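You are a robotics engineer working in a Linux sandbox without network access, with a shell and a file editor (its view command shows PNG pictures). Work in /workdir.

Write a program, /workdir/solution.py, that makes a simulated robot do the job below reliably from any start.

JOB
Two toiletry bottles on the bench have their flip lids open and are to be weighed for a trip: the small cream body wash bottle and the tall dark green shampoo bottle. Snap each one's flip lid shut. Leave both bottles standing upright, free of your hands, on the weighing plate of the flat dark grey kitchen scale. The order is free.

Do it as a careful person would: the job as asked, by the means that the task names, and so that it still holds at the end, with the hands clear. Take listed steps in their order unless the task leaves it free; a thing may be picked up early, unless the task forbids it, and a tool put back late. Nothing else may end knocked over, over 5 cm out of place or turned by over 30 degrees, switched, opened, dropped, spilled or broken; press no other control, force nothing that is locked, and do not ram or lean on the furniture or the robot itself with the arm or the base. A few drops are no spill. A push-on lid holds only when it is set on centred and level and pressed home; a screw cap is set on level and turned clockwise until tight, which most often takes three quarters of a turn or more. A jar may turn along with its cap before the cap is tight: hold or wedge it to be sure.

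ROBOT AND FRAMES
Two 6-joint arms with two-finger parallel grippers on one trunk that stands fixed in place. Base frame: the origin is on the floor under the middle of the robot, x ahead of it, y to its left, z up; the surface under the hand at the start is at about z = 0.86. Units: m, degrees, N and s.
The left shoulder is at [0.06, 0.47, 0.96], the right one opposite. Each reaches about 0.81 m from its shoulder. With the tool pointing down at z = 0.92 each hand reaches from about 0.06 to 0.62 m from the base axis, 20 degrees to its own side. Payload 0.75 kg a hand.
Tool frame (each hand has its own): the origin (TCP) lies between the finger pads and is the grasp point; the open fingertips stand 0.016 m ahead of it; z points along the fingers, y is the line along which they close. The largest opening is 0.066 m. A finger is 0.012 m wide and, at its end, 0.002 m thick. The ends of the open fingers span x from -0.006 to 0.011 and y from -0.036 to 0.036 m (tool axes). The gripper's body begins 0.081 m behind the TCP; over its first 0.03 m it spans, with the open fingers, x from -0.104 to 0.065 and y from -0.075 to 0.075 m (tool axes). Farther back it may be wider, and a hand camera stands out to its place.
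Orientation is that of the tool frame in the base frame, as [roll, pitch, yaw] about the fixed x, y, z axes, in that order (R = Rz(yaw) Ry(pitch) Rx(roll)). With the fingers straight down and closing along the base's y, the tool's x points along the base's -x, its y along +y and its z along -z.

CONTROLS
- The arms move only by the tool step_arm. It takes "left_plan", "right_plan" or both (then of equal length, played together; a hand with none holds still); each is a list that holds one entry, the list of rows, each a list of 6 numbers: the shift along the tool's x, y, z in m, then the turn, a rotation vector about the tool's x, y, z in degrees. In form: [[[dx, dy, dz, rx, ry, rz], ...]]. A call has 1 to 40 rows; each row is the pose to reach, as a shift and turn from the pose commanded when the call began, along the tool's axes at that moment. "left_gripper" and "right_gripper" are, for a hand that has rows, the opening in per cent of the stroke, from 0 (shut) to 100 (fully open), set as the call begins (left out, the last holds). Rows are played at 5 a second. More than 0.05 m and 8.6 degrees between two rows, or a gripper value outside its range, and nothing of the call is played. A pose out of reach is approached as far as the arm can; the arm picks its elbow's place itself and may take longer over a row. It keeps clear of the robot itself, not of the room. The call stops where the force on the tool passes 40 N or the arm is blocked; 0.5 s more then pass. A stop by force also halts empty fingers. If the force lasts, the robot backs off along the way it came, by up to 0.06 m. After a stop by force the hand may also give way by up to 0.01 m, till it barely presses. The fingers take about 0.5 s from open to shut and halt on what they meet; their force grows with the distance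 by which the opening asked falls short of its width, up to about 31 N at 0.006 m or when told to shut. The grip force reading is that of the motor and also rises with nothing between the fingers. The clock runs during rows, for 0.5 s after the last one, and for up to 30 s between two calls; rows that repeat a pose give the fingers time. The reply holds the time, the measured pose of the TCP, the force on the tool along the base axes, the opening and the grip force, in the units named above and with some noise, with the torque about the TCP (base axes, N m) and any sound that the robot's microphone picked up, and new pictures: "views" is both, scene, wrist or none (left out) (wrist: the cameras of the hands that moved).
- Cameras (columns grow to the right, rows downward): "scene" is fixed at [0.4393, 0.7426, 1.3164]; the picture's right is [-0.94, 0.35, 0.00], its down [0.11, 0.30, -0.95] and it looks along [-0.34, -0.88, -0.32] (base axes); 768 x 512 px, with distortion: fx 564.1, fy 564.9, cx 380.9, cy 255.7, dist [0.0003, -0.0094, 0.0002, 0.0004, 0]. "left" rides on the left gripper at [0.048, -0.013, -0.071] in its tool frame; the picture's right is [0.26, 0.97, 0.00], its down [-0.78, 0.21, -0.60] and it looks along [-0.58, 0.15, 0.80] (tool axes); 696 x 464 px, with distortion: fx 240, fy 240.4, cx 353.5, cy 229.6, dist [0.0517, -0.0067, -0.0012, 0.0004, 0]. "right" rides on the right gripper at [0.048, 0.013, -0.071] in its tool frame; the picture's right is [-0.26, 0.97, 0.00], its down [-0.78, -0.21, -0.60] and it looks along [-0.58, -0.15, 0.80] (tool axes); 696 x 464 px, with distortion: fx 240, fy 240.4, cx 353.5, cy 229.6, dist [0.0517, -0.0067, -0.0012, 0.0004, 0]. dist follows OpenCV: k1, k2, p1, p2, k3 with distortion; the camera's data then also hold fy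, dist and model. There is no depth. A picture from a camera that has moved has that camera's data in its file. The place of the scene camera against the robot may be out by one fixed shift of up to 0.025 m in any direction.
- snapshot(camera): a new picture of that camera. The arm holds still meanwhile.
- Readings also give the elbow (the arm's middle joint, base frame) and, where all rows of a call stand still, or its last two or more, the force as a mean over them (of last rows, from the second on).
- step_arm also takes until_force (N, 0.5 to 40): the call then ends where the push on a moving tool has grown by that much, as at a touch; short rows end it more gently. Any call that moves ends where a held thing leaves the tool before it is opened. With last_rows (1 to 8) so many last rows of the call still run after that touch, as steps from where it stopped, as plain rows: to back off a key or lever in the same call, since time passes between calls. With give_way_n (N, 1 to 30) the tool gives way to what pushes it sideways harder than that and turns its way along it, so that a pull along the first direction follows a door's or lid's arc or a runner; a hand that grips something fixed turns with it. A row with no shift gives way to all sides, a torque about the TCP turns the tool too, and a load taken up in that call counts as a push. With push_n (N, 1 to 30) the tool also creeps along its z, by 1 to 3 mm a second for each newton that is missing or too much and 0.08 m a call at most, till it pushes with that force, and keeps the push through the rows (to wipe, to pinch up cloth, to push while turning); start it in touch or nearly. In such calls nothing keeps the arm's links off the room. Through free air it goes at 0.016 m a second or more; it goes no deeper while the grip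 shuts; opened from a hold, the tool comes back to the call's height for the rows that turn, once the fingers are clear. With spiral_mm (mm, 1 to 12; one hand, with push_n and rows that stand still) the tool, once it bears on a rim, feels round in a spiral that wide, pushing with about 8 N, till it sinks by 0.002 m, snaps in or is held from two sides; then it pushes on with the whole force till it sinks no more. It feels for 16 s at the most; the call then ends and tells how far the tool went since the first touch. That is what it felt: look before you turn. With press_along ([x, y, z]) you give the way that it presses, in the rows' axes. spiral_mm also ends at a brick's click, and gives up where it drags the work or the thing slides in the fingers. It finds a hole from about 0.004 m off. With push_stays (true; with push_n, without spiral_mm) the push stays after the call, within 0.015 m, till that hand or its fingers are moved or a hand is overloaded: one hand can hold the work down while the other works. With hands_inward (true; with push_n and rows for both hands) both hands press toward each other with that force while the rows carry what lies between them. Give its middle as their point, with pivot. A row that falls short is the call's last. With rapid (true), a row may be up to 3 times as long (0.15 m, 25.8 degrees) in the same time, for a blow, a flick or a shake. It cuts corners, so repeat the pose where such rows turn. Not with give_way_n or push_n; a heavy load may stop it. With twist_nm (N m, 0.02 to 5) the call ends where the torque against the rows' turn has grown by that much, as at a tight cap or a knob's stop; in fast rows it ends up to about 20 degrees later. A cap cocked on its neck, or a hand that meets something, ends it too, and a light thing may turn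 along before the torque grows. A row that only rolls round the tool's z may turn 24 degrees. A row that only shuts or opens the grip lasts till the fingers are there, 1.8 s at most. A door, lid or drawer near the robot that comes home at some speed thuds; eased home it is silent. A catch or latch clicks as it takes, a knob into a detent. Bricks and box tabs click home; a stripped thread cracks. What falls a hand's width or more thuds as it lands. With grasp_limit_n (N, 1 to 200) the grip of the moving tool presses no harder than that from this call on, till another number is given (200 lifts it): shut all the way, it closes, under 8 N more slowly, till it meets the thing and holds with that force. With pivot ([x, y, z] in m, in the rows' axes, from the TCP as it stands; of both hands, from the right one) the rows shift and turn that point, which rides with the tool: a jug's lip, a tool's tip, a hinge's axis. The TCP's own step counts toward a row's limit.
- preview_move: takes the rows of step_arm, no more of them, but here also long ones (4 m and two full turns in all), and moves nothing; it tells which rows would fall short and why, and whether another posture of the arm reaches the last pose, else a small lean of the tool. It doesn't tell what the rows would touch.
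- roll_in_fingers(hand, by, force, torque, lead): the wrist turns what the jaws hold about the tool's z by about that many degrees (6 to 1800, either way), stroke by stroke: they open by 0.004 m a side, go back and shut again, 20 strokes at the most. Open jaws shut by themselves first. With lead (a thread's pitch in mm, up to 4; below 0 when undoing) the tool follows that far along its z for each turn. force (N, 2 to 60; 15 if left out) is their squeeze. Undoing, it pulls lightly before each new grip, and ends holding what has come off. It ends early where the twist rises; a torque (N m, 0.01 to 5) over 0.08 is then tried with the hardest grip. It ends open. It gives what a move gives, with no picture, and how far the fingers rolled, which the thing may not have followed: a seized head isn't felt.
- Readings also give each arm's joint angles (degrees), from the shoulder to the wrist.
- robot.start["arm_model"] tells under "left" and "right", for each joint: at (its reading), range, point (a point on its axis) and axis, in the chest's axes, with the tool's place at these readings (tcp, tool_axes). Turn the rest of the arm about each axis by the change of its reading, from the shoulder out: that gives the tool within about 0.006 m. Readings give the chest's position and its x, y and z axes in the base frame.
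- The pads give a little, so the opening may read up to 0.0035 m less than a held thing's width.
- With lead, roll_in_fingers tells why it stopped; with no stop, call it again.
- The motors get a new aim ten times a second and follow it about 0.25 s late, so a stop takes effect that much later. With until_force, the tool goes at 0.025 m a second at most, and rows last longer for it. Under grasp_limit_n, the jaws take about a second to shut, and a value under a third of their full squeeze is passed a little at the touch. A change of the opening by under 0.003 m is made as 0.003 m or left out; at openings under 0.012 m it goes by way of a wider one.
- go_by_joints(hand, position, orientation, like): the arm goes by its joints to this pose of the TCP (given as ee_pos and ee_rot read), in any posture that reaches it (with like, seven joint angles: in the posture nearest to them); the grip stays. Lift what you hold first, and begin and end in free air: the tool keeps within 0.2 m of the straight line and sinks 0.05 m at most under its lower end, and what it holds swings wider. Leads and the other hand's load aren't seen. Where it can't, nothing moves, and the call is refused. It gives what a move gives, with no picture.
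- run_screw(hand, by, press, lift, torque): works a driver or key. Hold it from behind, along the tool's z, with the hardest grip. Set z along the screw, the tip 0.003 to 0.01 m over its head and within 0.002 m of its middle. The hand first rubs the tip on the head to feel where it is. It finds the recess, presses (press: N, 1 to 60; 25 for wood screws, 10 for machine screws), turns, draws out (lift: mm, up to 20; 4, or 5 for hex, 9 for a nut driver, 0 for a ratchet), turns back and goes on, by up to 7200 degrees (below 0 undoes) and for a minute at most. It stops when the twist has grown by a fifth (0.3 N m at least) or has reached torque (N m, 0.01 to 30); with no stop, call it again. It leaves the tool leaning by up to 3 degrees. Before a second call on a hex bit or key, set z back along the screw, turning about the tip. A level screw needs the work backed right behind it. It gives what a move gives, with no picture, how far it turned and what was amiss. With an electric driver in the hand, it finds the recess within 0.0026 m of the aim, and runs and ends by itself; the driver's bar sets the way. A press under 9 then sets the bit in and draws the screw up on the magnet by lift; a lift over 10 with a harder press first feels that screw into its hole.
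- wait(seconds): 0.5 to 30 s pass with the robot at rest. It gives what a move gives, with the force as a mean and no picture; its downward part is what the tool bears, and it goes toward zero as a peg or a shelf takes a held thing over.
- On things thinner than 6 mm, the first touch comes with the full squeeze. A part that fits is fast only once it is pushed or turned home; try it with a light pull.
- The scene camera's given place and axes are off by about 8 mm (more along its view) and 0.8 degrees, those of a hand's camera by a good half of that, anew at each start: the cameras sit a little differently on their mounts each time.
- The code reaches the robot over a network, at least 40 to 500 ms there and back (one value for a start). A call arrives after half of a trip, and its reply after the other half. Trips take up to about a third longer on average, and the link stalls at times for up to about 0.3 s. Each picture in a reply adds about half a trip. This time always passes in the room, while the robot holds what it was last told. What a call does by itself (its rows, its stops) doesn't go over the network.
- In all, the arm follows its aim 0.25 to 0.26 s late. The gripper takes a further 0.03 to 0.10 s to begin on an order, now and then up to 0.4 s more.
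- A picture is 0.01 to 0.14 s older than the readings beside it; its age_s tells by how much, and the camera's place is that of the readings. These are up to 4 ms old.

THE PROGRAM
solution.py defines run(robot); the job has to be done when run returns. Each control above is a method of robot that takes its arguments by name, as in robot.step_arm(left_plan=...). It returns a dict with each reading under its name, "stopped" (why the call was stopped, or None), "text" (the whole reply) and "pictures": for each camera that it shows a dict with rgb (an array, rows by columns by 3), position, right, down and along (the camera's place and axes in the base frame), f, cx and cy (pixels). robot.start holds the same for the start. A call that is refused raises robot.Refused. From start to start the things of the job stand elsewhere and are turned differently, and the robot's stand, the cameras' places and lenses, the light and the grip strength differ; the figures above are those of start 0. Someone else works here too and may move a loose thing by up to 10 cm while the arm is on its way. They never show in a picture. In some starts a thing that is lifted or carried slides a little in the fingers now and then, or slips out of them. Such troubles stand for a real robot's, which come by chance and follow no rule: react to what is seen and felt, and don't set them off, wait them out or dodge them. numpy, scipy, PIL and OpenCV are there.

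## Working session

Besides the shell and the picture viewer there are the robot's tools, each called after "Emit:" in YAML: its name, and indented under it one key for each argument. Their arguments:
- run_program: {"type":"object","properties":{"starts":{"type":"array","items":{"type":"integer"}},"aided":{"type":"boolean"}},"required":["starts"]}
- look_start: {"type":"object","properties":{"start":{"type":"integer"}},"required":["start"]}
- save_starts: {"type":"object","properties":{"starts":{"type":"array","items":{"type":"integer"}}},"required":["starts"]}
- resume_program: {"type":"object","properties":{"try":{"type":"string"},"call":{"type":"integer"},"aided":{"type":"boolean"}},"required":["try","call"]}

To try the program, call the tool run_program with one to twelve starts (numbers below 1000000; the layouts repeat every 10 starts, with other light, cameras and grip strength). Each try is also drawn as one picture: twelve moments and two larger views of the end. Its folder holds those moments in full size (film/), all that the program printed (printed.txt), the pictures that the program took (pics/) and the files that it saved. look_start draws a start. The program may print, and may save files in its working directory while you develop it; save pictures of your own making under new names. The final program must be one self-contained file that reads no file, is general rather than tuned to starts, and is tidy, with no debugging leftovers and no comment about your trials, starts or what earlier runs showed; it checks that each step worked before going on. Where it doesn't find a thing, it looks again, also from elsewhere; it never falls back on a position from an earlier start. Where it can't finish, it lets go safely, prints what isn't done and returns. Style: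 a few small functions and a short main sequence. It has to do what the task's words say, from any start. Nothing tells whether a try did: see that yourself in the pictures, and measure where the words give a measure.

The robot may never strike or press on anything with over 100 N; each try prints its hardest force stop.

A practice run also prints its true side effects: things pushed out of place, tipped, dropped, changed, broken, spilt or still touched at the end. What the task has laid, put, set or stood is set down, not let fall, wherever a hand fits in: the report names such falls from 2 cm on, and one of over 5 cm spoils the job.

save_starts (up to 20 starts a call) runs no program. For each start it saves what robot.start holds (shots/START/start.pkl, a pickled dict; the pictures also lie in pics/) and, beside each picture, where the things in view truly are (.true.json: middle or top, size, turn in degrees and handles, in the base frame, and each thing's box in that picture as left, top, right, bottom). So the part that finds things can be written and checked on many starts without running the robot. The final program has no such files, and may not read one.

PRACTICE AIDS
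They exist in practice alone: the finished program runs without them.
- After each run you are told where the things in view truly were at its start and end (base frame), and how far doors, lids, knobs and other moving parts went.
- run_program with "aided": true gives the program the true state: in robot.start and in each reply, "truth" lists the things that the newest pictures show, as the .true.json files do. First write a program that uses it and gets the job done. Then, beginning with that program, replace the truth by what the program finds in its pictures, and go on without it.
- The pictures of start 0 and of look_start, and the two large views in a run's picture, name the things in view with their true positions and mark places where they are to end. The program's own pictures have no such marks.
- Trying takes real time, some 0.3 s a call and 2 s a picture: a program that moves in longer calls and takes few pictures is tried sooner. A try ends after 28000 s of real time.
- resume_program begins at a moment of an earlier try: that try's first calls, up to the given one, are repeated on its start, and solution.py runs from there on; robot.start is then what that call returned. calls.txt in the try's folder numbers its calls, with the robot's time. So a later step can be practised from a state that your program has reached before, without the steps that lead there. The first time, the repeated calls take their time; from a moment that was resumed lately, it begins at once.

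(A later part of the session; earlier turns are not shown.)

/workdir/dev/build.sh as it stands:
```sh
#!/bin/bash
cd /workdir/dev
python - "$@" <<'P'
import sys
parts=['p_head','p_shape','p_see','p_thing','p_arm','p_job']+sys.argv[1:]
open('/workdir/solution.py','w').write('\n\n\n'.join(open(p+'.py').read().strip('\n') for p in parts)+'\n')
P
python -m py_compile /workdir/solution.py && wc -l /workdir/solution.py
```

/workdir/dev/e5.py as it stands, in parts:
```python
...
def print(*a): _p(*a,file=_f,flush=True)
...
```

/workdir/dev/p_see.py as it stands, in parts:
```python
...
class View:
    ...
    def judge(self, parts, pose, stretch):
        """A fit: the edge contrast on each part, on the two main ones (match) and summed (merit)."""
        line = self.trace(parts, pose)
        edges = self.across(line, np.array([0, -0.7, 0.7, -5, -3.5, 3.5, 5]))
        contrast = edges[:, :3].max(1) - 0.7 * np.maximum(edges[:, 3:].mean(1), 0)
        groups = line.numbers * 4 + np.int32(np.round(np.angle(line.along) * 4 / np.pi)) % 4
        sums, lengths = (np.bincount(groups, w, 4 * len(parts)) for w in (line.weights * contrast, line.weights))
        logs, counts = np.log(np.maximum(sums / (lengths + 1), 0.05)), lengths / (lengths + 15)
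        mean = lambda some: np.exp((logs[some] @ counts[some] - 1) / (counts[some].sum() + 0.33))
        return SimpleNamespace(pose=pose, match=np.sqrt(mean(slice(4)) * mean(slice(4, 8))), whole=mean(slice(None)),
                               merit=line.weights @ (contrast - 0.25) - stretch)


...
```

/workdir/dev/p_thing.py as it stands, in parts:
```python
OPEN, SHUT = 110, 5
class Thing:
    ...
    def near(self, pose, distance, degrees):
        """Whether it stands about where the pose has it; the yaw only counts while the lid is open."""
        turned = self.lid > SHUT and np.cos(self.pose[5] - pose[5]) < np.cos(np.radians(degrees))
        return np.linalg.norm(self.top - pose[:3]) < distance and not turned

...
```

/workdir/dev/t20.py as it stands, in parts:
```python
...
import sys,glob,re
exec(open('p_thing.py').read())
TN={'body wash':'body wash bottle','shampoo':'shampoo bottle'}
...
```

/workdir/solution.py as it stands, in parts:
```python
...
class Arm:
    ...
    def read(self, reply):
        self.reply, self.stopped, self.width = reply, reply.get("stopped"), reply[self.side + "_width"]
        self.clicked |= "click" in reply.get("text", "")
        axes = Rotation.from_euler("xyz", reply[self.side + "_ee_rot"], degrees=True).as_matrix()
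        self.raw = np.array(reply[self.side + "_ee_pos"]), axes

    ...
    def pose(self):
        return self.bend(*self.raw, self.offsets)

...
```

```bash
cd /workdir/dev && sed -n 720,980p ../solution.py; awk 'length>120' ../solution.py; python -m pyflakes ../solution.py 2>&1 | head
```

```text
                cost = cost + (np.minimum(room, 0) ** 2).sum(-1) / 0.01**2
        return cost

    def pinch_axes(self, arm, bottle):
        swing, pitch, roll = grid(np.arange(-80, 81, 5), np.arange(30, 91, 5), np.arange(-90, 91, 5))
        axes = tool_axes(arm.azimuth(bottle.top) + swing, pitch, roll)
        closing = jaw(bottle, axes)
        skew = np.arccos(np.clip(unit(level(closing)) @ heading(bottle.pose[5]), -1, 1))
        cost = miss(np.arcsin(closing[:, 2]), 10, 6) + miss(skew, 0, 15) + miss(swing, 0, 45) + miss(pitch, 55, 20)
        cost += miss(roll, 0, 60) + arm.strain(bottle.top + 0.04 * (heading(bottle.pose[5]) + UP), axes) / 3
        return axes[np.argmin(cost + self.effort(arm, bottle, bottle.top, axes))]

    def grasp_axes(self, arm, bottle):
        """A grasp on the cap that spares the lid's tab, at a pitch that also reaches the scale."""
        swing, pitch = grid(np.arange(-80, 81, 2.5), np.arange(15, 56, 2.5))
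        azimuth, goal = arm.azimuth(bottle.top) + swing, self.spot(bottle) + UP * bottle.height
        axes = tool_axes(azimuth, pitch)
        tab = np.degrees(np.arccos(-np.cos(azimuth - bottle.pose[5])))
        cost = (np.maximum(np.minimum(tab - 35, 158 - tab), 0) / 6) ** 2 + miss(swing, 0, 40) + miss(pitch, 45, 15)
        cost += self.effort(arm, bottle, bottle.top, axes) + arm.strain(goal, tool_axes(arm.azimuth(goal), pitch))
        return axes[np.argmin(cost)]

    def lever_axes(self, arm, fallen):
        """A grasp across a lying bottle's cap, from which the hand can turn up with it."""
        outward = np.sign(np.cos(fallen.pose[5] - arm.azimuth(fallen.top)))
        azimuth, pitch = fallen.pose[5] + np.pi * (outward < 0), np.radians(np.arange(65 if outward > 0 else 45, 86, 5))
        first, last = tool_axes(azimuth, pitch), tool_axes(azimuth, pitch - outward * LEVER)
        raised = fallen.top + fallen.bottle.height * (UP - heading(fallen.pose[5]))
        best = np.argmin(self.effort(arm, fallen, fallen.top, first) + arm.strain(raised, last) + miss(pitch, 50, 40))
        if arm.strain(fallen.top, first[best]) > 8:
            raise Unfinished(f"the {fallen.name} lies out of reach")
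        return first[best]

    def close_in(self, arm, bottle, aim, axes, gaps):
        """Nears a pose step by step, looking after each; False if the bottle isn't as it was."""
        before = bottle.pose
        for gap in gaps:
            arrived = arm.settle(aim(bottle, axes) - gap * axes[:, 2], axes)
            if not (arrived and self.look(arm, bottle) and bottle.near(before, 0.015, 18)):
                return False
        return True

    def approach(self, arm, bottle, choose, aim):
        """Brings the open fingers to stand just short of the cap, and gives their axes."""
        for _ in range(5):
            axes, planned = choose(arm, bottle), bottle.pose
            arm.travel(aim(bottle, axes) - 0.08 * axes[:, 2] + 0.015 * UP, axes)
            if not self.look(arm, bottle):
                self.relocate(arm, bottle)
            elif bottle.near(planned, 0.025, 14) and self.close_in(arm, bottle, aim, axes, (STANDOFF, STANDOFF)):
                return axes
        raise Unfinished(f"the {bottle.name} could not be approached")

    def stand_up(self, arm, fallen):
        """Raises a fallen bottle over its heel by a light grip on its cap, and draws it clear of the scale's edge."""
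        axes = self.approach(arm, fallen, self.lever_axes, lever_point)
        if self.close_in(arm, fallen, lever_point, axes, (0.022, 0)):
            arm.grip(0, 6)
        bottle, along = fallen.bottle, heading(fallen.pose[5])
        feet = fallen.top + np.outer(np.array([0, 0.03, 0.06]) - bottle.height - fallen.height, along)
        foot = max(feet, key=lambda foot: min(abs(self.edge_gap(foot)), 0.05))
        bottle.floor = foot[2] = self.floor_at(foot)
        if arm.holding:
            arm.play(lever_path(arm.pose, fallen, foot), None)
        arm.let_go()
        bottle.pose = np.r_[foot + bottle.height * UP, 0, 0, fallen.pose[5] + fallen.roll, 0]

    def back_off(self, arm, bottle):
        """Lets go and looks at the bottle; False if it had to be searched for."""
        arm.let_go()
        bottle.sighting = None
        if not self.look(arm, bottle):
            self.relocate(arm, bottle)
            return False
        return True

    def raise_lid(self, arm, bottle, axes):
        """Pinches the lid upright against the collar, so that the bottle is not pushed over."""
        if self.close_in(arm, bottle, pinch_point, axes, (0.022, 0)):
            start, closing = pinch_point(bottle, axes), jaw(bottle, axes)
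            shift = closing * ((bottle.top - start) @ closing + 0.002)
            for share, width in ((0.33, 0.056), (0.67, 0.046), (1, 0.038), (1, 0.033)):
                arm.move(start + share * shift, axes, opening=width)
        return self.back_off(arm, bottle)

    def press_lid(self, arm, bottle, axes):
        """Folds the lid over with the shut fingertips and presses it until it clicks."""
        tip = lambda back, up: bottle.top + back * heading(bottle.pose[5]) + (up + drop(axes)) * UP - axes @ TIP
        behind, arm.clicked = np.interp(bottle.lid, (30, 65), (0.022, 0.045)), False
        arm.move(tip(0.01, 0.06), axes)
        arm.move(tip(behind, 0.05), axes, opening=0)
        arm.settle(tip(behind, 0.021), axes)
        for back, up in ((0.02, 0.021), (0.006, 0.019), (-0.003, 0.012)):
            arm.move(tip(back, up), axes, 0.03)
        for _ in range(5):
            if arm.clicked or arm.stopped:
                break
            arm.move(level(tip(-0.004, 0)) + UP * (arm.pose[0][2] - 0.004), axes, 0.02)
        arm.move(tip(-0.004, 0.025), axes, 0.04)
        bottle.pose[6] = 0
        self.back_off(arm, bottle)

    def shut_lid(self, arm, bottle):
        """One try at shutting the lid."""
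        axes, arm.clicked = self.approach(arm, bottle, self.pinch_axes, pinch_point), False
        if bottle.lid < SHUT or bottle.lid > 100 and not self.raise_lid(arm, bottle, axes):
            return
        if bottle.lid < 103 and not (arm.clicked and bottle.lid < SHUT):
            self.press_lid(arm, bottle, axes)

    def spot(self, bottle, corner=None):
        """The bottle's place on the plate: the two stand at opposite ends of a diagonal."""
        corner = self.corner if corner is None else corner
        reach = 0.031 if bottle is self.bottles[0] else -0.028
        return self.scale.top + turn(UP * self.scale.pose[5]) @ (PLATE + reach * corner)

    def assign(self):
        """Gives each bottle the nearer arm, and takes the diagonal that keeps each closest to its arm."""
        self.hands = {bottle: self.nearest(bottle.top) for bottle in self.bottles}
        self.corner = min(np.array(list(product((-1, 1), (-1, 1), [0]))), key=lambda corner: sum(
            np.linalg.norm(self.spot(bottle, corner) - arm.shoulder) ** 4 for bottle, arm in self.hands.items()))

    def carry(self, arm, bottle, point, height, swing, speed):
        """Moves the held bottle, upright and turned by swing, to hang over a point; False if it doesn't get there."""
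        pos, axes = arm.pose
        change = turn(UP * swing) @ turn(-level(bottle.pose[3:6]))
        goal = level(point) + (height + bottle.height) * UP + change @ (pos - bottle.top)
        held = (bottle.top - pos) @ axes
        for _ in range(3):
            if arm.move(goal, change @ axes, speed) or not arm.holding:
                break
        pos, axes = arm.pose
        bottle.pose = np.r_[pos + axes @ held, 0, 0, bottle.pose[5] + swing, bottle.pose[6]]
        bottle.floor = bottle.foot[2]
        return arm.holding and not arm.stopped

    def hold_over(self, arm, bottle, point, azimuth):
        """Carries the bottle until it is seen hanging upright over a point, clear of the plate."""
        height = BENCH_Z + self.scale.height + HOVER
        for _ in range(3):
            if not self.carry(arm, bottle, point, height, azimuth - bearing(arm.pose[1][:, 2]), 0.05):
                return False
            self.look_in_hand(arm, bottle)
            if has_slid(arm, bottle) or bottle.foot[2] > height - 0.004 and bottle.tilt < 2:
                break
        return True

    def look_in_hand(self, arm, bottle):
        """Updates how the bottle hangs in the fingers."""
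        fit = max(bottle.track(arm.view(), bottle.pose), key=lambda fit: fit.match)
        if fit.match > 0.25:
            bottle.pose = fit.pose

    def edge_gap(self, point):
        """How far a point lies outside the scale's edge."""
        return max(abs((point - self.scale.top) @ turn(UP * self.scale.pose[5]))[:2] - (0.11, 0.085))

    def floor_at(self, point):
        return BENCH_Z + self.scale.height * (self.edge_gap(point) < 0)

    def set_down(self, arm, bottle, point):
        for height in self.floor_at(point) + np.array([0.01, 0.003, -0.003]):
            if height < bottle.foot[2] and not self.carry(arm, bottle, point, height, 0, 0.02):
                break

    def watch(self, helper, seen):
        """Looks at the scale with the idle arm and follows any shift from the pose seen; gives the pose now seen."""
        view, twin = helper.view(), copy(self.scale)
        twin.pose = twin.pose if seen is None else seen
        fit = twin.find(view)
        if not fit or seen is not None and view.judge(SCALE, seen, 0).whole > 0.6 * fit.whole:
            return seen
        if seen is not None:
            new, old = (unit(pose[:3] - view.eye) for pose in (fit.pose, seen))
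            shift = (new / new[2] - old / old[2]) * (self.scale.top[2] - view.eye[2])
            if np.linalg.norm(shift) > 0.012:
                self.scale.pose = self.scale.pose + np.r_[shift, 0, 0, fit.pose[5] - seen[5], 0]
                self.scale.sighting = None
        return fit.pose

    def transfer(self, arm, bottle, helper, seen):
        """Takes the held bottle to the plate. It is set down at once if it slides, and back if the way is blocked."""
        origin, point, azimuth = bottle.foot, bottle.foot, bearing(arm.pose[1][:, 2])
        for _ in range(5):
            if not self.hold_over(arm, bottle, point, azimuth):
                break
            if has_slid(arm, bottle):
                return self.set_down(arm, bottle, bottle.foot)
            seen, spot = self.watch(helper, seen), self.spot(bottle)
            if np.linalg.norm(level(spot - point)) < 0.002:
                return self.set_down(arm, bottle, point)
            point, azimuth = spot, arm.azimuth(spot)
        if arm.holding:
            self.hold_over(arm, bottle, origin, arm.azimuth(origin))
            self.set_down(arm, bottle, origin)

    def weigh(self, arm, bottle):
        """One try at taking the bottle by its cap and standing it on the plate."""
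        helper = self.arms[arm is self.arms[0]]
        helper.overlook(self.scale.top)
        self.relocate(arm, self.scale)
        seen = self.watch(helper, None)
        axes = self.approach(arm, bottle, self.grasp_axes, grasp_point)
        if bottle.lid < SHUT and self.close_in(arm, bottle, grasp_point, axes, (0.022, 0)):
            arm.grip(0)
            if arm.holding:
                self.transfer(arm, bottle, helper, seen)
                bottle.floor = self.floor_at(bottle.top)
                bottle.pose[2] = bottle.floor + bottle.height
        self.back_off(arm, bottle)

    def finish(self, bottle):
        """Works on a bottle until it is seen shut and standing on the plate."""
        arm = self.hands[bottle]
        for _ in range(9):
            if bottle.lid > SHUT:
                self.shut_lid(arm, bottle)
            elif np.linalg.norm(bottle.foot - self.spot(bottle)) > 0.016 or bottle.tilt > 8:
                self.weigh(arm, bottle)
            else:
                return arm.rest()
        raise Unfinished(f"the {bottle.name} did not end up shut on the plate")

    def survey(self):
        for thing in (*self.bottles, self.scale):
            self.discover(thing)
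        self.assign()
        for arm in self.arms:
            arm.rest()

    def recheck(self, bottle):
        for thing in (self.scale, bottle):
            self.relocate(self.hands[bottle], thing)
        self.finish(bottle)

    def attempt(self, step, *arguments):
        """Runs a step. If it fails, takes the hands clear and gives the reason."""
        try:
            return step(*arguments)
        except self.troubles as trouble:
            for arm in self.arms:
                with suppress(*self.troubles):
                    arm.grip(STROKE)
                    arm.rest()
            return trouble


def run(robot):
    job = Job(robot)
    trouble = job.attempt(job.survey)
    if trouble:
        print(f"Not done: shutting and weighing both bottles ({trouble})")
        return
    for bottle in job.bottles:
        job.attempt(job.finish, bottle)
    for bottle in reversed(job.bottles):
        trouble = job.attempt(job.recheck, bottle)
        if trouble:
            print(f"Not done: shutting and weighing the {bottle.name} ({trouble})")
python3.13: No module named pyflakes
```

```bash
cd /workdir/dev && python - <<'P'
import re
s=open('p_thing.py').read()
s=s.replace("turned = self.lid > SHUT and np.cos(self.pose[5] - pose[5]) < np.cos(np.radians(degrees))","swung = self.lid > SHUT and np.cos(self.pose[5] - pose[5]) < np.cos(np.radians(degrees))").replace("< distance and not turned","< distance and not swung")
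open('p_thing.py','w').write(s)
s=open('p_see.py').read()
s=s.replace('"""A fit: the edge contrast on each part, on the two main ones (match) and summed (merit)."""','"""A fit: the edge contrast on the two main parts (match), on all of them (whole) and summed (merit)."""')
open('p_see.py','w').write(s)
P
./build.sh; cp ../solution.py final_v2.py
python - <<'P'
import ast,re,collections
src=open('/workdir/solution.py').read()
t=ast.parse(src)
names=collections.Counter(re.findall(r'[A-Za-z_][A-Za-z_0-9]*',src))
for n in ast.walk(t):
    if isinstance(n,(ast.FunctionDef,ast.ClassDef)) and names[n.name]<2: print('unused def',n.name)
    if isinstance(n,ast.Name) and isinstance(n.ctx,ast.Store) and names[n.id]<2: print('unused',n.id,n.lineno)
    if isinstance(n,ast.Attribute) and isinstance(n.ctx,ast.Store) and names[n.attr]<2: print('unused attr',n.attr)
    if isinstance(n,ast.FunctionDef):
        used={m.id for m in ast.walk(n) if isinstance(m,ast.Name) and isinstance(m.ctx,ast.Load)}
        for a in n.args.args:
            if a.arg not in used and a.arg!='self': print('unused arg',n.name,a.arg)
        for m in ast.walk(n):
            if isinstance(m,ast.Name) and isinstance(m.ctx,ast.Store) and m.id not in used and m.id!='_': print('unused local',n.name,m.id)
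print(max(len(l) for l in src.splitlines()))
P
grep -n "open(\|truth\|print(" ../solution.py
```

```text
978 /workdir/solution.py
unused def run
120
971:        print(f"Not done: shutting and weighing both bottles ({trouble})")
978:            print(f"Not done: shutting and weighing the {bottle.name} ({trouble})")
```

Emit:
run_program:
  starts: [200,201,202,203,204,205,206,207,208,209]

```text
start 200: the program ran to its end; ended at 337 s after 188 calls; force stops 0; side effects: none; picture: runs/021_start200/film.png
truly, at the start (base frame, m): body wash bottle flip lid middle [0.314, 0.333, 1.002], turned to 110.0 degrees (shut 0.0, open 150.0); body wash bottle middle [0.32, 0.31, 0.923], turned 15.0 degrees; kitchen scale pan top [0.35, 0.072, 0.878], turned 180.0 degrees; shampoo bottle flip lid middle [0.334, -0.097, 1.072], turned to 110.0 degrees (shut 0.0, open 150.0); shampoo bottle middle [0.327, -0.074, 0.958], turned -162.0 degrees; kitchen scale tare button middle [0.295, 0.176, 0.879], slid to -0.0 (shut 0.0, open 0.002); clothespin jaw middle [0.475, -0.368, 0.869], turned to -0.0 degrees (shut 0.0, open 14.0); clothespin middle [0.483, -0.371, 0.869], turned -89.0 degrees; kitchen scale middle [0.35, 0.09, 0.869], turned 180.0 degrees; clothespin jaw middle [0.503, -0.372, 0.869], turned to -0.0 degrees (shut 0.0, open 14.0); clothespin middle [0.511, -0.375, 0.869], turned -88.0 degrees; clothespin jaw middle [0.531, -0.367, 0.869], turned to -0.0 degrees (shut 0.0, open 14.0); clothespin jaw middle [0.475, -0.277, 0.869], turned to -0.0 degrees (shut 0.0, open 14.0); clothespin middle [0.539, -0.37, 0.869], turned -87.0 degrees; clothespin middle [0.483, -0.28, 0.869], turned -86.0 degrees; peg tray middle [0.53, -0.325, 0.872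], turned -90.0 degrees
truly, at the end (base frame, m): body wash bottle flip lid middle [0.382, 0.104, 1.009], turned to -0.0 degrees (shut 0.0, open 150.0); body wash bottle middle [0.382, 0.105, 0.941], turned 23.0 degrees; kitchen scale pan top [0.35, 0.072, 0.878], turned 180.0 degrees; shampoo bottle flip lid middle [0.32, 0.05, 1.079], turned to -0.0 degrees (shut 0.0, open 150.0); shampoo bottle middle [0.32, 0.049, 0.976], turned -172.0 degrees; kitchen scale tare button middle [0.295, 0.176, 0.879], slid to -0.0 (shut 0.0, open 0.002)
truly, parts that move: body wash bottle flip lid turns from 0 (shut) to 150 (open) degrees: 110 at the start, -0 to 110 on the way, -0 at the end; shampoo bottle flip lid turns from 0 (shut) to 150 (open) degrees: 110 at the start, -0 to 110 on the way, -0 at the end; kitchen scale tare button slides from 0 (shut) to 2 (open) mm: -0 at the start, -0 to -0 on the way, -0 at the end; clothespin jaw turns from 0 (shut) to 14 (open) degrees: -0 at the start, -0 to -0 on the way, -0 at the end; clothespin jaw turns from 0 (shut) to 14 (open) degrees: -0 at the start, -0 to -0 on the way, -0 at the end; clothespin jaw turns from 0 (shut) to 14 (open) degrees: -0 at the start, -0 to -0 on the way, -0 at the end; clothespin jaw turns from 0 (shut) to 14 (open) degrees: -0 at the start, -0 to -0 on the way, -0 at the end; clothespin jaw turns from 0 (shut) to 14 (open) degrees: -0 at the start, -0 to -0 on the way, -0 at the end

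start 201: the program ran to its end; ended at 492 s after 214 calls; force stops 0; side effects: none; picture: runs/021_start201/film.png
truly, at the start (base frame, m): body wash bottle flip lid middle [0.353, 0.393, 1.002], turned to 110.0 degrees (shut 0.0, open 150.0); body wash bottle middle [0.331, 0.402, 0.923], turned -111.0 degrees; kitchen scale pan top [0.4, 0.122, 0.878], turned 180.0 degrees; shampoo bottle flip lid middle [0.341, -0.058, 1.072], turned to 110.0 degrees (shut 0.0, open 150.0); shampoo bottle middle [0.365, -0.058, 0.958], turned 89.0 degrees; kitchen scale tare button middle [0.345, 0.226, 0.879], slid to -0.0 (shut 0.0, open 0.002); clothespin jaw middle [0.525, -0.318, 0.869], turned to -0.0 degrees (shut 0.0, open 14.0); clothespin middle [0.533, -0.321, 0.869], turned -89.0 degrees; kitchen scale middle [0.4, 0.14, 0.869], turned 180.0 degrees; clothespin jaw middle [0.553, -0.322, 0.869], turned to -0.0 degrees (shut 0.0, open 14.0); clothespin middle [0.561, -0.325, 0.869], turned -88.0 degrees; clothespin jaw middle [0.581, -0.317, 0.869], turned to -0.0 degrees (shut 0.0, open 14.0); clothespin middle [0.589, -0.32, 0.869], turned -87.0 degrees; clothespin jaw middle [0.525, -0.227, 0.869], turned to -0.0 degrees (shut 0.0, open 14.0); clothespin middle [0.533, -0.23, 0.869], turned -86.0 degrees; clothespin jaw middle [0.609, -0.32, 0.869], turned to -0.0 degrees (shut 0.0, open 14.0)
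truly, at the end (base frame, m): body wash bottle flip lid middle [0.429, 0.15, 1.009], turned to 0.0 degrees (shut 0.0, open 150.0); body wash bottle middle [0.43, 0.15, 0.941], turned -114.0 degrees; kitchen scale pan top [0.4, 0.122, 0.878], turned 180.0 degrees; shampoo bottle flip lid middle [0.37, 0.095, 1.079], turned to -0.0 degrees (shut 0.0, open 150.0); shampoo bottle middle [0.37, 0.095, 0.976], turned 122.0 degrees; kitchen scale tare button middle [0.345, 0.226, 0.879], slid to -0.0 (shut 0.0, open 0.002); kitchen scale middle [0.4, 0.14, 0.869], turned 180.0 degrees
truly, parts that move: body wash bottle flip lid turns from 0 (shut) to 150 (open) degrees: 110 at the start, -0 to 110 on the way, 0 at the end; shampoo bottle flip lid turns from 0 (shut) to 150 (open) degrees: 110 at the start, -0 to 110 on the way, -0 at the end; kitchen scale tare button slides from 0 (shut) to 2 (open) mm: -0 at the start, -0 to -0 on the way, -0 at the end; clothespin jaw turns from 0 (shut) to 14 (open) degrees: -0 at the start, -0 to -0 on the way, -0 at the end; clothespin jaw turns from 0 (shut) to 14 (open) degrees: -0 at the start, -0 to -0 on the way, -0 at the end; clothespin jaw turns from 0 (shut) to 14 (open) degrees: -0 at the start, -0 to -0 on the way, -0 at the end; clothespin jaw turns from 0 (shut) to 14 (open) degrees: -0 at the start, -0 to -0 on the way, -0 at the end; clothespin jaw turns from 0 (shut) to 14 (open) degrees: -0 at the start, -0 to -0 on the way, -0 at the end

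start 202: the program ran to its end; ended at 314 s after 167 calls; force stops 0; side effects: none; picture: runs/021_start202/film.png
truly, at the start (base frame, m): body wash bottle flip lid middle [0.403, 0.31, 1.002], turned to 110.0 degrees (shut 0.0, open 150.0); body wash bottle middle [0.379, 0.313, 0.923], turned -97.0 degrees; kitchen scale pan top [0.4, 0.072, 0.878], turned 180.0 degrees; shampoo bottle flip lid middle [0.354, -0.094, 1.072], turned to 110.0 degrees (shut 0.0, open 150.0); shampoo bottle middle [0.338, -0.076, 0.958], turned -138.0 degrees; kitchen scale tare button middle [0.345, 0.176, 0.879], slid to -0.0 (shut 0.0, open 0.002); clothespin jaw middle [0.525, -0.368, 0.869], turned to -0.0 degrees (shut 0.0, open 14.0); clothespin middle [0.533, -0.371, 0.869], turned -89.0 degrees; clothespin jaw middle [0.553, -0.372, 0.869], turned to -0.0 degrees (shut 0.0, open 14.0); kitchen scale middle [0.4, 0.09, 0.869], turned 180.0 degrees; clothespin middle [0.561, -0.375, 0.869], turned -88.0 degrees; clothespin jaw middle [0.581, -0.367, 0.869], turned to -0.0 degrees (shut 0.0, open 14.0); clothespin middle [0.533, -0.28, 0.869], turned -86.0 degrees; clothespin middle [0.589, -0.37, 0.869], turned -87.0 degrees; peg tray middle [0.58, -0.325, 0.872], turned -90.0 degrees; clothespin jaw middle [0.553, -0.272, 0.869], turned to -0.0 degrees (shut 0.0, open 14.0)
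truly, at the end (base frame, m): body wash bottle flip lid middle [0.43, 0.101, 1.009], turned to 0.0 degrees (shut 0.0, open 150.0); body wash bottle middle [0.43, 0.1, 0.941], turned -117.0 degrees; kitchen scale pan top [0.4, 0.072, 0.878], turned 180.0 degrees; shampoo bottle flip lid middle [0.374, 0.053, 1.079], turned to -0.0 degrees (shut 0.0, open 150.0); shampoo bottle middle [0.374, 0.053, 0.976], turned -173.0 degrees; kitchen scale tare button middle [0.345, 0.176, 0.879], slid to -0.0 (shut 0.0, open 0.002)
truly, parts that move: body wash bottle flip lid turns from 0 (shut) to 150 (open) degrees: 110 at the start, -0 to 110 on the way, 0 at the end; shampoo bottle flip lid turns from 0 (shut) to 150 (open) degrees: 110 at the start, 0 to 110 on the way, -0 at the end; kitchen scale tare button slides from 0 (shut) to 2 (open) mm: -0 at the start, -0 to -0 on the way, -0 at the end; clothespin jaw turns from 0 (shut) to 14 (open) degrees: -0 at the start, -0 to -0 on the way, -0 at the end; clothespin jaw turns from 0 (shut) to 14 (open) degrees: -0 at the start, -0 to -0 on the way, -0 at the end; clothespin jaw turns from 0 (shut) to 14 (open) degrees: -0 at the start, -0 to -0 on the way, -0 at the end; clothespin jaw turns from 0 (shut) to 14 (open) degrees: -0 at the start, -0 to -0 on the way, -0 at the end; clothespin jaw turns from 0 (shut) to 14 (open) degrees: -0 at the start, -0 to -0 on the way, -0 at the end

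start 203: the program ran to its end; ended at 347 s after 192 calls; force stops 0; side effects: none; picture: runs/021_start203/film.png
truly, at the start (base frame, m): body wash bottle flip lid middle [0.389, 0.384, 1.002], turned to 110.0 degrees (shut 0.0, open 150.0); body wash bottle middle [0.413, 0.382, 0.923], turned 85.0 degrees; kitchen scale pan top [0.4, 0.172, 0.878], turned 180.0 degrees; shampoo bottle flip lid middle [0.386, -0.117, 1.072], turned to 110.0 degrees (shut 0.0, open 150.0); shampoo bottle middle [0.408, -0.108, 0.958], turned 112.0 degrees; kitchen scale tare button middle [0.345, 0.276, 0.879], slid to -0.0 (shut 0.0, open 0.002); kitchen scale middle [0.4, 0.19, 0.869], turned 180.0 degrees; clothespin jaw middle [0.525, -0.268, 0.869], turned to -0.0 degrees (shut 0.0, open 14.0); clothespin middle [0.533, -0.271, 0.869], turned -89.0 degrees; clothespin jaw middle [0.553, -0.272, 0.869], turned to -0.0 degrees (shut 0.0, open 14.0); clothespin middle [0.561, -0.275, 0.869], turned -88.0 degrees
truly, at the end (base frame, m): body wash bottle flip lid middle [0.432, 0.197, 1.009], turned to -0.0 degrees (shut 0.0, open 150.0); body wash bottle middle [0.432, 0.197, 0.941], turned 60.0 degrees; kitchen scale pan top [0.4, 0.172, 0.878], turned 180.0 degrees; shampoo bottle flip lid middle [0.374, 0.143, 1.079], turned to 0.0 degrees (shut 0.0, open 150.0); shampoo bottle middle [0.374, 0.142, 0.976], turned 154.0 degrees; kitchen scale tare button middle [0.345, 0.276, 0.879], slid to -0.0 (shut 0.0, open 0.002); kitchen scale middle [0.4, 0.19, 0.869], turned 180.0 degrees
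truly, parts that move: body wash bottle flip lid turns from 0 (shut) to 150 (open) degrees: 110 at the start, 0 to 110 on the way, -0 at the end; shampoo bottle flip lid turns from 0 (shut) to 150 (open) degrees: 110 at the start, -0 to 110 on the way, 0 at the end; kitchen scale tare button slides from 0 (shut) to 2 (open) mm: -0 at the start, -0 to -0 on the way, -0 at the end; clothespin jaw turns from 0 (shut) to 14 (open) degrees: -0 at the start, -0 to -0 on the way, -0 at the end; clothespin jaw turns from 0 (shut) to 14 (open) degrees: -0 at the start, -0 to -0 on the way, -0 at the end; clothespin jaw turns from 0 (shut) to 14 (open) degrees: -0 at the start, -0 to -0 on the way, -0 at the end; middle bench drawer slides from 0 (shut) to 360 (open) mm: 0 at the start, 0 to 0 on the way, 0 at the end; clothespin jaw turns from 0 (shut) to 14 (open) degrees: -0 at the start, -0 to -0 on the way, -0 at the end

start 204: the program ran to its end; ended at 386 s after 183 calls; force stops 0; side effects: none; picture: runs/021_start204/film.png
truly, at the start (base frame, m): body wash bottle flip lid middle [0.322, 0.362, 1.002], turned to 110.0 degrees (shut 0.0, open 150.0); body wash bottle middle [0.315, 0.339, 0.923], turned -17.0 degrees; kitchen scale pan top [0.35, 0.022, 0.878], turned 180.0 degrees; shampoo bottle flip lid middle [0.355, -0.142, 1.072], turned to 110.0 degrees (shut 0.0, open 150.0); shampoo bottle middle [0.359, -0.166, 0.958], turned 10.0 degrees; kitchen scale tare button middle [0.295, 0.126, 0.879], slid to -0.0 (shut 0.0, open 0.002); clothespin jaw middle [0.475, -0.418, 0.869], turned to -0.0 degrees (shut 0.0, open 14.0); clothespin middle [0.483, -0.421, 0.869], turned -89.0 degrees; clothespin jaw middle [0.503, -0.422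, 0.869], turned to -0.0 degrees (shut 0.0, open 14.0); clothespin middle [0.511, -0.425, 0.869], turned -88.0 degrees; kitchen scale middle [0.35, 0.04, 0.869], turned 180.0 degrees; clothespin jaw middle [0.475, -0.327, 0.869], turned to -0.0 degrees (shut 0.0, open 14.0); clothespin middle [0.483, -0.33, 0.869], turned -86.0 degrees; clothespin jaw middle [0.531, -0.417, 0.869], turned to -0.0 degrees (shut 0.0, open 14.0); clothespin middle [0.539, -0.42, 0.869], turned -87.0 degrees; clothespin jaw middle [0.503, -0.322, 0.869], turned to -0.0 degrees (shut 0.0, open 14.0)
truly, at the end (base frame, m): body wash bottle flip lid middle [0.321, 0.049, 1.009], turned to -0.0 degrees (shut 0.0, open 150.0); body wash bottle middle [0.321, 0.049, 0.941], turned -6.0 degrees; kitchen scale pan top [0.35, 0.022, 0.878], turned -180.0 degrees; shampoo bottle flip lid middle [0.381, -0.01, 1.079], turned to -0.0 degrees (shut 0.0, open 150.0); shampoo bottle middle [0.381, -0.009, 0.976], turned -12.0 degrees; kitchen scale tare button middle [0.295, 0.126, 0.879], slid to -0.0 (shut 0.0, open 0.002)
truly, parts that move: body wash bottle flip lid turns from 0 (shut) to 150 (open) degrees: 110 at the start, -0 to 110 on the way, -0 at the end; shampoo bottle flip lid turns from 0 (shut) to 150 (open) degrees: 110 at the start, -0 to 110 on the way, -0 at the end; kitchen scale tare button slides from 0 (shut) to 2 (open) mm: -0 at the start, -0 to -0 on the way, -0 at the end; clothespin jaw turns from 0 (shut) to 14 (open) degrees: -0 at the start, -0 to -0 on the way, -0 at the end; clothespin jaw turns from 0 (shut) to 14 (open) degrees: -0 at the start, -0 to -0 on the way, -0 at the end; clothespin jaw turns from 0 (shut) to 14 (open) degrees: -0 at the start, -0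 to -0 on the way, -0 at the end; clothespin jaw turns from 0 (shut) to 14 (open) degrees: -0 at the start, -0 to -0 on the way, -0 at the end; clothespin jaw turns from 0 (shut) to 14 (open) degrees: -0 at the start, -0 to -0 on the way, -0 at the end

start 205: the program ran to its end; ended at 321 s after 176 calls; force stops 0; side effects: none; picture: runs/021_start205/film.png
truly, at the start (base frame, m): body wash bottle flip lid middle [0.471, 0.261, 1.002], turned to 110.0 degrees (shut 0.0, open 150.0); body wash bottle middle [0.447, 0.256, 0.923], turned -79.0 degrees; kitchen scale pan top [0.4, 0.072, 0.878], turned 180.0 degrees; shampoo bottle flip lid middle [0.299, -0.214, 1.072], turned to 110.0 degrees (shut 0.0, open 150.0); shampoo bottle middle [0.321, -0.204, 0.958], turned 115.0 degrees; clothespin middle [0.533, -0.371, 0.869], turned -89.0 degrees; clothespin jaw middle [0.553, -0.372, 0.869], turned to -0.0 degrees (shut 0.0, open 14.0); clothespin middle [0.561, -0.375, 0.869], turned -88.0 degrees; rechargeable battery middle [0.56, 0.627, 0.889], turned -90.0 degrees; kitchen scale tare button middle [0.345, 0.176, 0.879], slid to -0.0 (shut 0.0, open 0.002); clothespin jaw middle [0.581, -0.367, 0.869], turned to -0.0 degrees (shut 0.0, open 14.0); yellow washcloth middle [0.593, 0.463, 0.863], its own corners [[0.498, 0.55, 0.863], [0.505, 0.373, 0.863], [0.682, 0.379, 0.864], [0.676, 0.555, 0.863]], 100% lying open; rechargeable battery middle [0.56, 0.66, 0.889], turned -90.0 degrees; clothespin middle [0.589, -0.37, 0.869], turned -87.0 degrees; peg tray middle [0.58, -0.325, 0.872], turned -90.0 degrees; rechargeable battery middle [0.6, 0.627, 0.889], turned -90.0 degrees
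truly, at the end (base frame, m): body wash bottle flip lid middle [0.426, 0.1, 1.009], turned to -0.0 degrees (shut 0.0, open 150.0); body wash bottle middle [0.427, 0.1, 0.941], turned -111.0 degrees; kitchen scale pan top [0.4, 0.072, 0.878], turned 180.0 degrees; shampoo bottle flip lid middle [0.365, 0.045, 1.079], turned to -0.0 degrees (shut 0.0, open 150.0); shampoo bottle middle [0.364, 0.044, 0.976], turned 132.0 degrees; kitchen scale tare button middle [0.345, 0.176, 0.879], slid to -0.0 (shut 0.0, open 0.002)
truly, parts that move: body wash bottle flip lid turns from 0 (shut) to 150 (open) degrees: 110 at the start, 0 to 110 on the way, -0 at the end; shampoo bottle flip lid turns from 0 (shut) to 150 (open) degrees: 110 at the start, 0 to 110 on the way, -0 at the end; clothespin jaw turns from 0 (shut) to 14 (open) degrees: -0 at the start, -0 to -0 on the way, -0 at the end; kitchen scale tare button slides from 0 (shut) to 2 (open) mm: -0 at the start, -0 to -0 on the way, -0 at the end; clothespin jaw turns from 0 (shut) to 14 (open) degrees: -0 at the start, -0 to -0 on the way, -0 at the end; clothespin jaw turns from 0 (shut) to 14 (open) degrees: -0 at the start, -0 to -0 on the way, -0 at the end; clothespin jaw turns from 0 (shut) to 14 (open) degrees: -0 at the start, -0 to -0 on the way, -0 at the end; clothespin jaw turns from 0 (shut) to 14 (open) degrees: -0 at the start, -0 to -0 on the way, -0 at the end

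start 206: the program ran to its end; ended at 387 s after 201 calls; force stops 2, the hardest at 40 N; side effects: none; picture: runs/021_start206/film.png
truly, at the start (base frame, m): body wash bottle flip lid middle [0.524, 0.271, 1.002], turned to 110.0 degrees (shut 0.0, open 150.0); body wash bottle middle [0.527, 0.295, 0.923], turned 173.0 degrees; kitchen scale pan top [0.55, 0.022, 0.878], turned 180.0 degrees; shampoo bottle flip lid middle [0.608, -0.28, 1.072], turned to 110.0 degrees (shut 0.0, open 150.0); shampoo bottle middle [0.595, -0.3, 0.958], turned -33.0 degrees
truly, at the end (base frame, m): body wash bottle flip lid middle [0.523, 0.048, 1.009], turned to -0.0 degrees (shut 0.0, open 150.0); body wash bottle middle [0.524, 0.048, 0.941], turned -153.0 degrees; kitchen scale pan top [0.55, 0.022, 0.878], turned 180.0 degrees; shampoo bottle flip lid middle [0.574, -0.005, 1.079], turned to -0.0 degrees (shut 0.0, open 150.0); shampoo bottle middle [0.574, -0.004, 0.976], turned -28.0 degrees
truly, parts that move: body wash bottle flip lid turns from 0 (shut) to 150 (open) degrees: 110 at the start, -0 to 110 on the way, -0 at the end; shampoo bottle flip lid turns from 0 (shut) to 150 (open) degrees: 110 at the start, -0 to 110 on the way, -0 at the end; kitchen scale tare button slides from 0 (shut) to 2 (open) mm: -0 at the start, -0 to -0 on the way, -0 at the end; middle bench drawer slides from 0 (shut) to 360 (open) mm: 0 at the start, 0 to 0 on the way, 0 at the end; clothespin jaw turns from 0 (shut) to 14 (open) degrees: -0 at the start, -0 to -0 on the way, -0 at the end; clothespin jaw turns from 0 (shut) to 14 (open) degrees: -0 at the start, -0 to -0 on the way, -0 at the end; clothespin jaw turns from 0 (shut) to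 14 (open) degrees: -0 at the start, -0 to -0 on the way, -0 at the end; clothespin jaw turns from 0 (shut) to 14 (open) degrees: -0 at the start, -0 to -0 on the way, -0 at the end

start 207: the program ran to its end; ended at 395 s after 188 calls; force stops 0; side effects: none; picture: runs/021_start207/film.png
truly, at the start (base frame, m): body wash bottle flip lid middle [0.454, 0.334, 1.002], turned to 110.0 degrees (shut 0.0, open 150.0); body wash bottle middle [0.443, 0.312, 0.923], turned -26.0 degrees; kitchen scale pan top [0.45, 0.072, 0.878], turned 180.0 degrees; shampoo bottle flip lid middle [0.474, -0.036, 1.072], turned to 110.0 degrees (shut 0.0, open 150.0); shampoo bottle middle [0.473, -0.06, 0.958], turned -2.0 degrees; kitchen scale tare button middle [0.395, 0.176, 0.879], slid to -0.0 (shut 0.0, open 0.002); kitchen scale middle [0.45, 0.09, 0.869], turned 180.0 degrees; clothespin middle [0.583, -0.371, 0.869], turned -89.0 degrees; clothespin jaw middle [0.603, -0.372, 0.869], turned to -0.0 degrees (shut 0.0, open 14.0); clothespin middle [0.611, -0.375, 0.869], turned -88.0 degrees; clothespin middle [0.583, -0.28, 0.869], turned -86.0 degrees
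truly, at the end (base frame, m): body wash bottle flip lid middle [0.484, 0.1, 1.009], turned to 0.0 degrees (shut 0.0, open 150.0); body wash bottle middle [0.484, 0.1, 0.941], turned 11.0 degrees; kitchen scale pan top [0.45, 0.072, 0.878], turned 180.0 degrees; shampoo bottle flip lid middle [0.425, 0.042, 1.079], turned to -0.0 degrees (shut 0.0, open 150.0); shampoo bottle middle [0.425, 0.042, 0.976], turned -12.0 degrees; kitchen scale tare button middle [0.395, 0.176, 0.879], slid to -0.0 (shut 0.0, open 0.002)
truly, parts that move: body wash bottle flip lid turns from 0 (shut) to 150 (open) degrees: 110 at the start, 0 to 110 on the way, 0 at the end; shampoo bottle flip lid turns from 0 (shut) to 150 (open) degrees: 110 at the start, 0 to 110 on the way, -0 at the end; kitchen scale tare button slides from 0 (shut) to 2 (open) mm: -0 at the start, -0 to -0 on the way, -0 at the end; clothespin jaw turns from 0 (shut) to 14 (open) degrees: -0 at the start, -0 to -0 on the way, -0 at the end; middle bench drawer slides from 0 (shut) to 360 (open) mm: 0 at the start, 0 to 0 on the way, 0 at the end; clothespin jaw turns from 0 (shut) to 14 (open) degrees: -0 at the start, -0 to -0 on the way, -0 at the end; clothespin jaw turns from 0 (shut) to 14 (open) degrees: -0 at the start, -0 to -0 on the way, -0 at the end; clothespin jaw turns from 0 (shut) to 14 (open) degrees: -0 at the start, -0 to -0 on the way, -0 at the end

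start 208: the program ran to its end; ended at 493 s after 292 calls; force stops 1, the hardest at 40 N; side effects: none; picture: runs/021_start208/film.png
truly, at the start (base frame, m): body wash bottle flip lid middle [0.459, 0.1, 1.002], turned to 110.0 degrees (shut 0.0, open 150.0); body wash bottle middle [0.469, 0.122, 0.923], turned 154.0 degrees; kitchen scale pan top [0.5, -0.128, 0.878], turned 180.0 degrees; shampoo bottle flip lid middle [0.464, -0.315, 1.072], turned to 110.0 degrees (shut 0.0, open 150.0); shampoo bottle middle [0.467, -0.291, 0.958], turned 174.0 degrees; kitchen scale tare button middle [0.445, -0.024, 0.879], slid to -0.0 (shut 0.0, open 0.002); kitchen scale middle [0.5, -0.11, 0.869], turned 180.0 degrees
truly, at the end (base frame, m): body wash bottle flip lid middle [0.461, -0.104, 1.009], turned to -0.0 degrees (shut 0.0, open 150.0); body wash bottle middle [0.461, -0.105, 0.941], turned -166.0 degrees; kitchen scale pan top [0.5, -0.128, 0.878], turned 180.0 degrees; shampoo bottle flip lid middle [0.526, -0.157, 1.079], turned to -0.0 degrees (shut 0.0, open 150.0); shampoo bottle middle [0.525, -0.157, 0.976], turned 159.0 degrees
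truly, parts that move: body wash bottle flip lid turns from 0 (shut) to 150 (open) degrees: 110 at the start, 0 to 110 on the way, -0 at the end; shampoo bottle flip lid turns from 0 (shut) to 150 (open) degrees: 110 at the start, 0 to 110 on the way, -0 at the end; kitchen scale tare button slides from 0 (shut) to 2 (open) mm: -0 at the start, -0 to -0 on the way, -0 at the end; middle bench drawer slides from 0 (shut) to 360 (open) mm: 0 at the start, 0 to 0 on the way, 0 at the end; clothespin jaw turns from 0 (shut) to 14 (open) degrees: -0 at the start, -0 to -0 on the way, -0 at the end; clothespin jaw turns from 0 (shut) to 14 (open) degrees: -0 at the start, -0 to -0 on the way, -0 at the end; clothespin jaw turns from 0 (shut) to 14 (open) degrees: -0 at the start, -0 to -0 on the way, -0 at the end

start 209: the program ran to its end; ended at 344 s after 168 calls; force stops 0; side effects: none; picture: runs/021_start209/film.png
truly, at the start (base frame, m): body wash bottle flip lid middle [0.501, 0.257, 1.002], turned to 110.0 degrees (shut 0.0, open 150.0); body wash bottle middle [0.522, 0.269, 0.923], turned 121.0 degrees; kitchen scale pan top [0.5, 0.072, 0.878], turned 180.0 degrees; shampoo bottle flip lid middle [0.512, -0.226, 1.072], turned to 110.0 degrees (shut 0.0, open 150.0); shampoo bottle middle [0.512, -0.202, 0.958], turned -180.0 degrees
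truly, at the end (base frame, m): body wash bottle flip lid middle [0.534, 0.102, 1.009], turned to -0.0 degrees (shut 0.0, open 150.0); body wash bottle middle [0.534, 0.102, 0.941], turned 90.0 degrees; kitchen scale pan top [0.5, 0.072, 0.878], turned 180.0 degrees; shampoo bottle flip lid middle [0.473, 0.048, 1.079], turned to -0.0 degrees (shut 0.0, open 150.0); shampoo bottle middle [0.473, 0.047, 0.976], turned -178.0 degrees; kitchen scale tare button middle [0.445, 0.176, 0.879], slid to -0.0 (shut 0.0, open 0.002)
truly, parts that move: body wash bottle flip lid turns from 0 (shut) to 150 (open) degrees: 110 at the start, -0 to 110 on the way, -0 at the end; shampoo bottle flip lid turns from 0 (shut) to 150 (open) degrees: 110 at the start, -0 to 110 on the way, -0 at the end; kitchen scale tare button slides from 0 (shut) to 2 (open) mm: -0 at the start, -0 to -0 on the way, -0 at the end; middle bench drawer slides from 0 (shut) to 360 (open) mm: 0 at the start, 0 to 0 on the way, 0 at the end; clothespin jaw turns from 0 (shut) to 14 (open) degrees: -0 at the start, -0 to -0 on the way, -0 at the end; clothespin jaw turns from 0 (shut) to 14 (open) degrees: -0 at the start, -0 to -0 on the way, -0 at the end; clothespin jaw turns from 0 (shut) to 14 (open) degrees: -0 at the start, -0 to -0 on the way, -0 at the end; clothespin jaw turns from 0 (shut) to 14 (open) degrees: -0 at the start, -0 to -0 on the way, -0 at the end
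```

View /workdir/runs/021_start208/film.png

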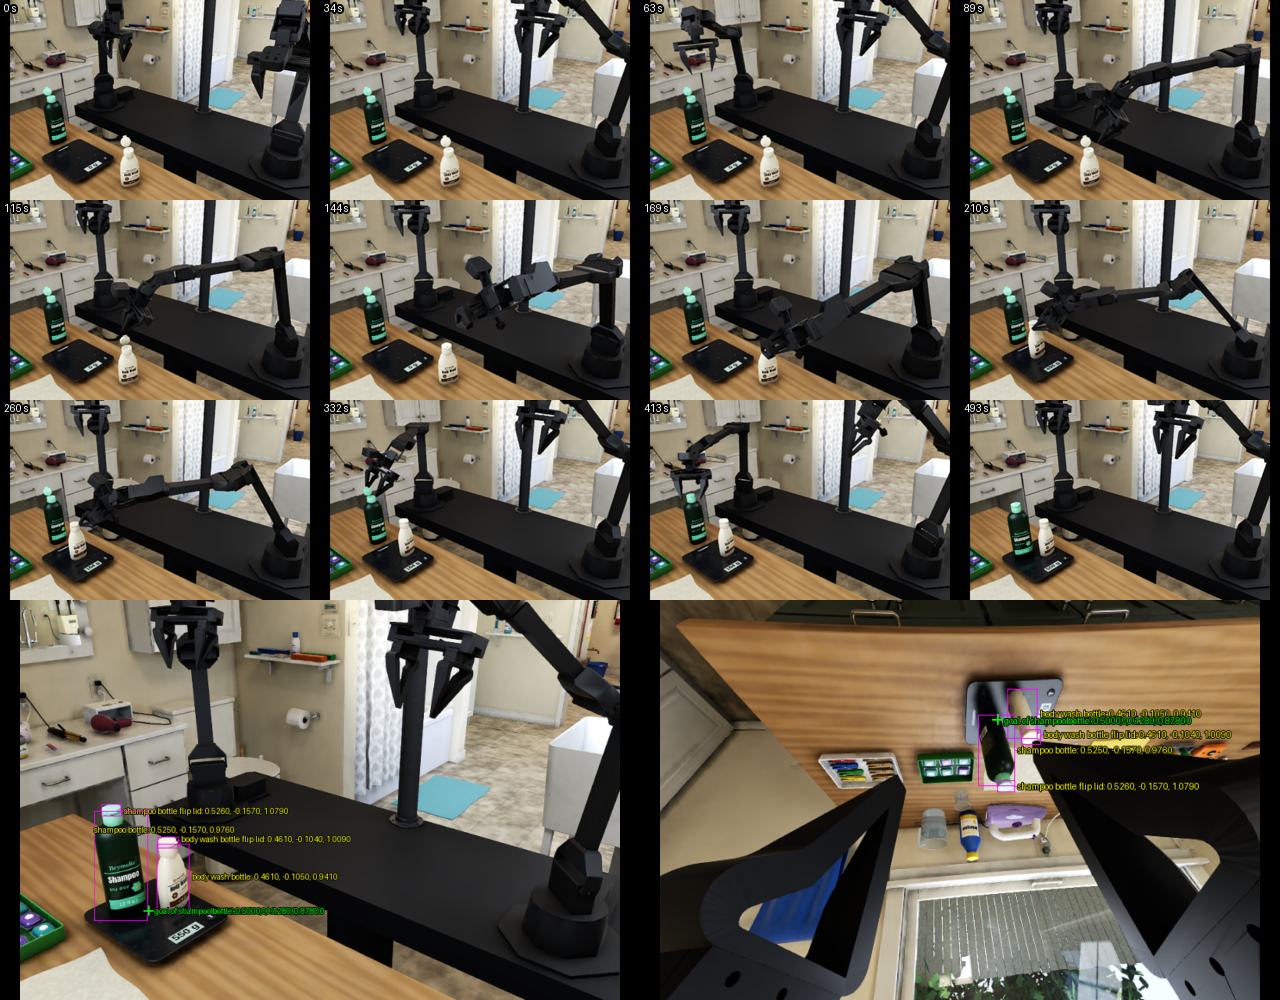

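```bash
cd /workdir/runs; for s in 200 201 202 203 204 205 206 207 208 209; do echo "== $s: $(cat 021_start$s/printed.txt | head -3)"; done; ls 021_start208; head -5 021_start208/calls.txt | cut -c1-250; grep -il "stop" 021_start2*/calls.txt; grep -i "stop" 021_start2*/calls.txt | cut -c1-260
```

```text
== 200: 
== 201: 
== 202: 
== 203: 
== 204: 
== 205: 
== 206: 
== 207: 
== 208: 
== 209: 
calls.txt
film
film.png
pics
printed.txt
solution.py
1 4.9 s step_arm
2 5.0 s snapshot
3 12.4 s step_arm
4 12.5 s snapshot
5 21.6 s step_arm
```

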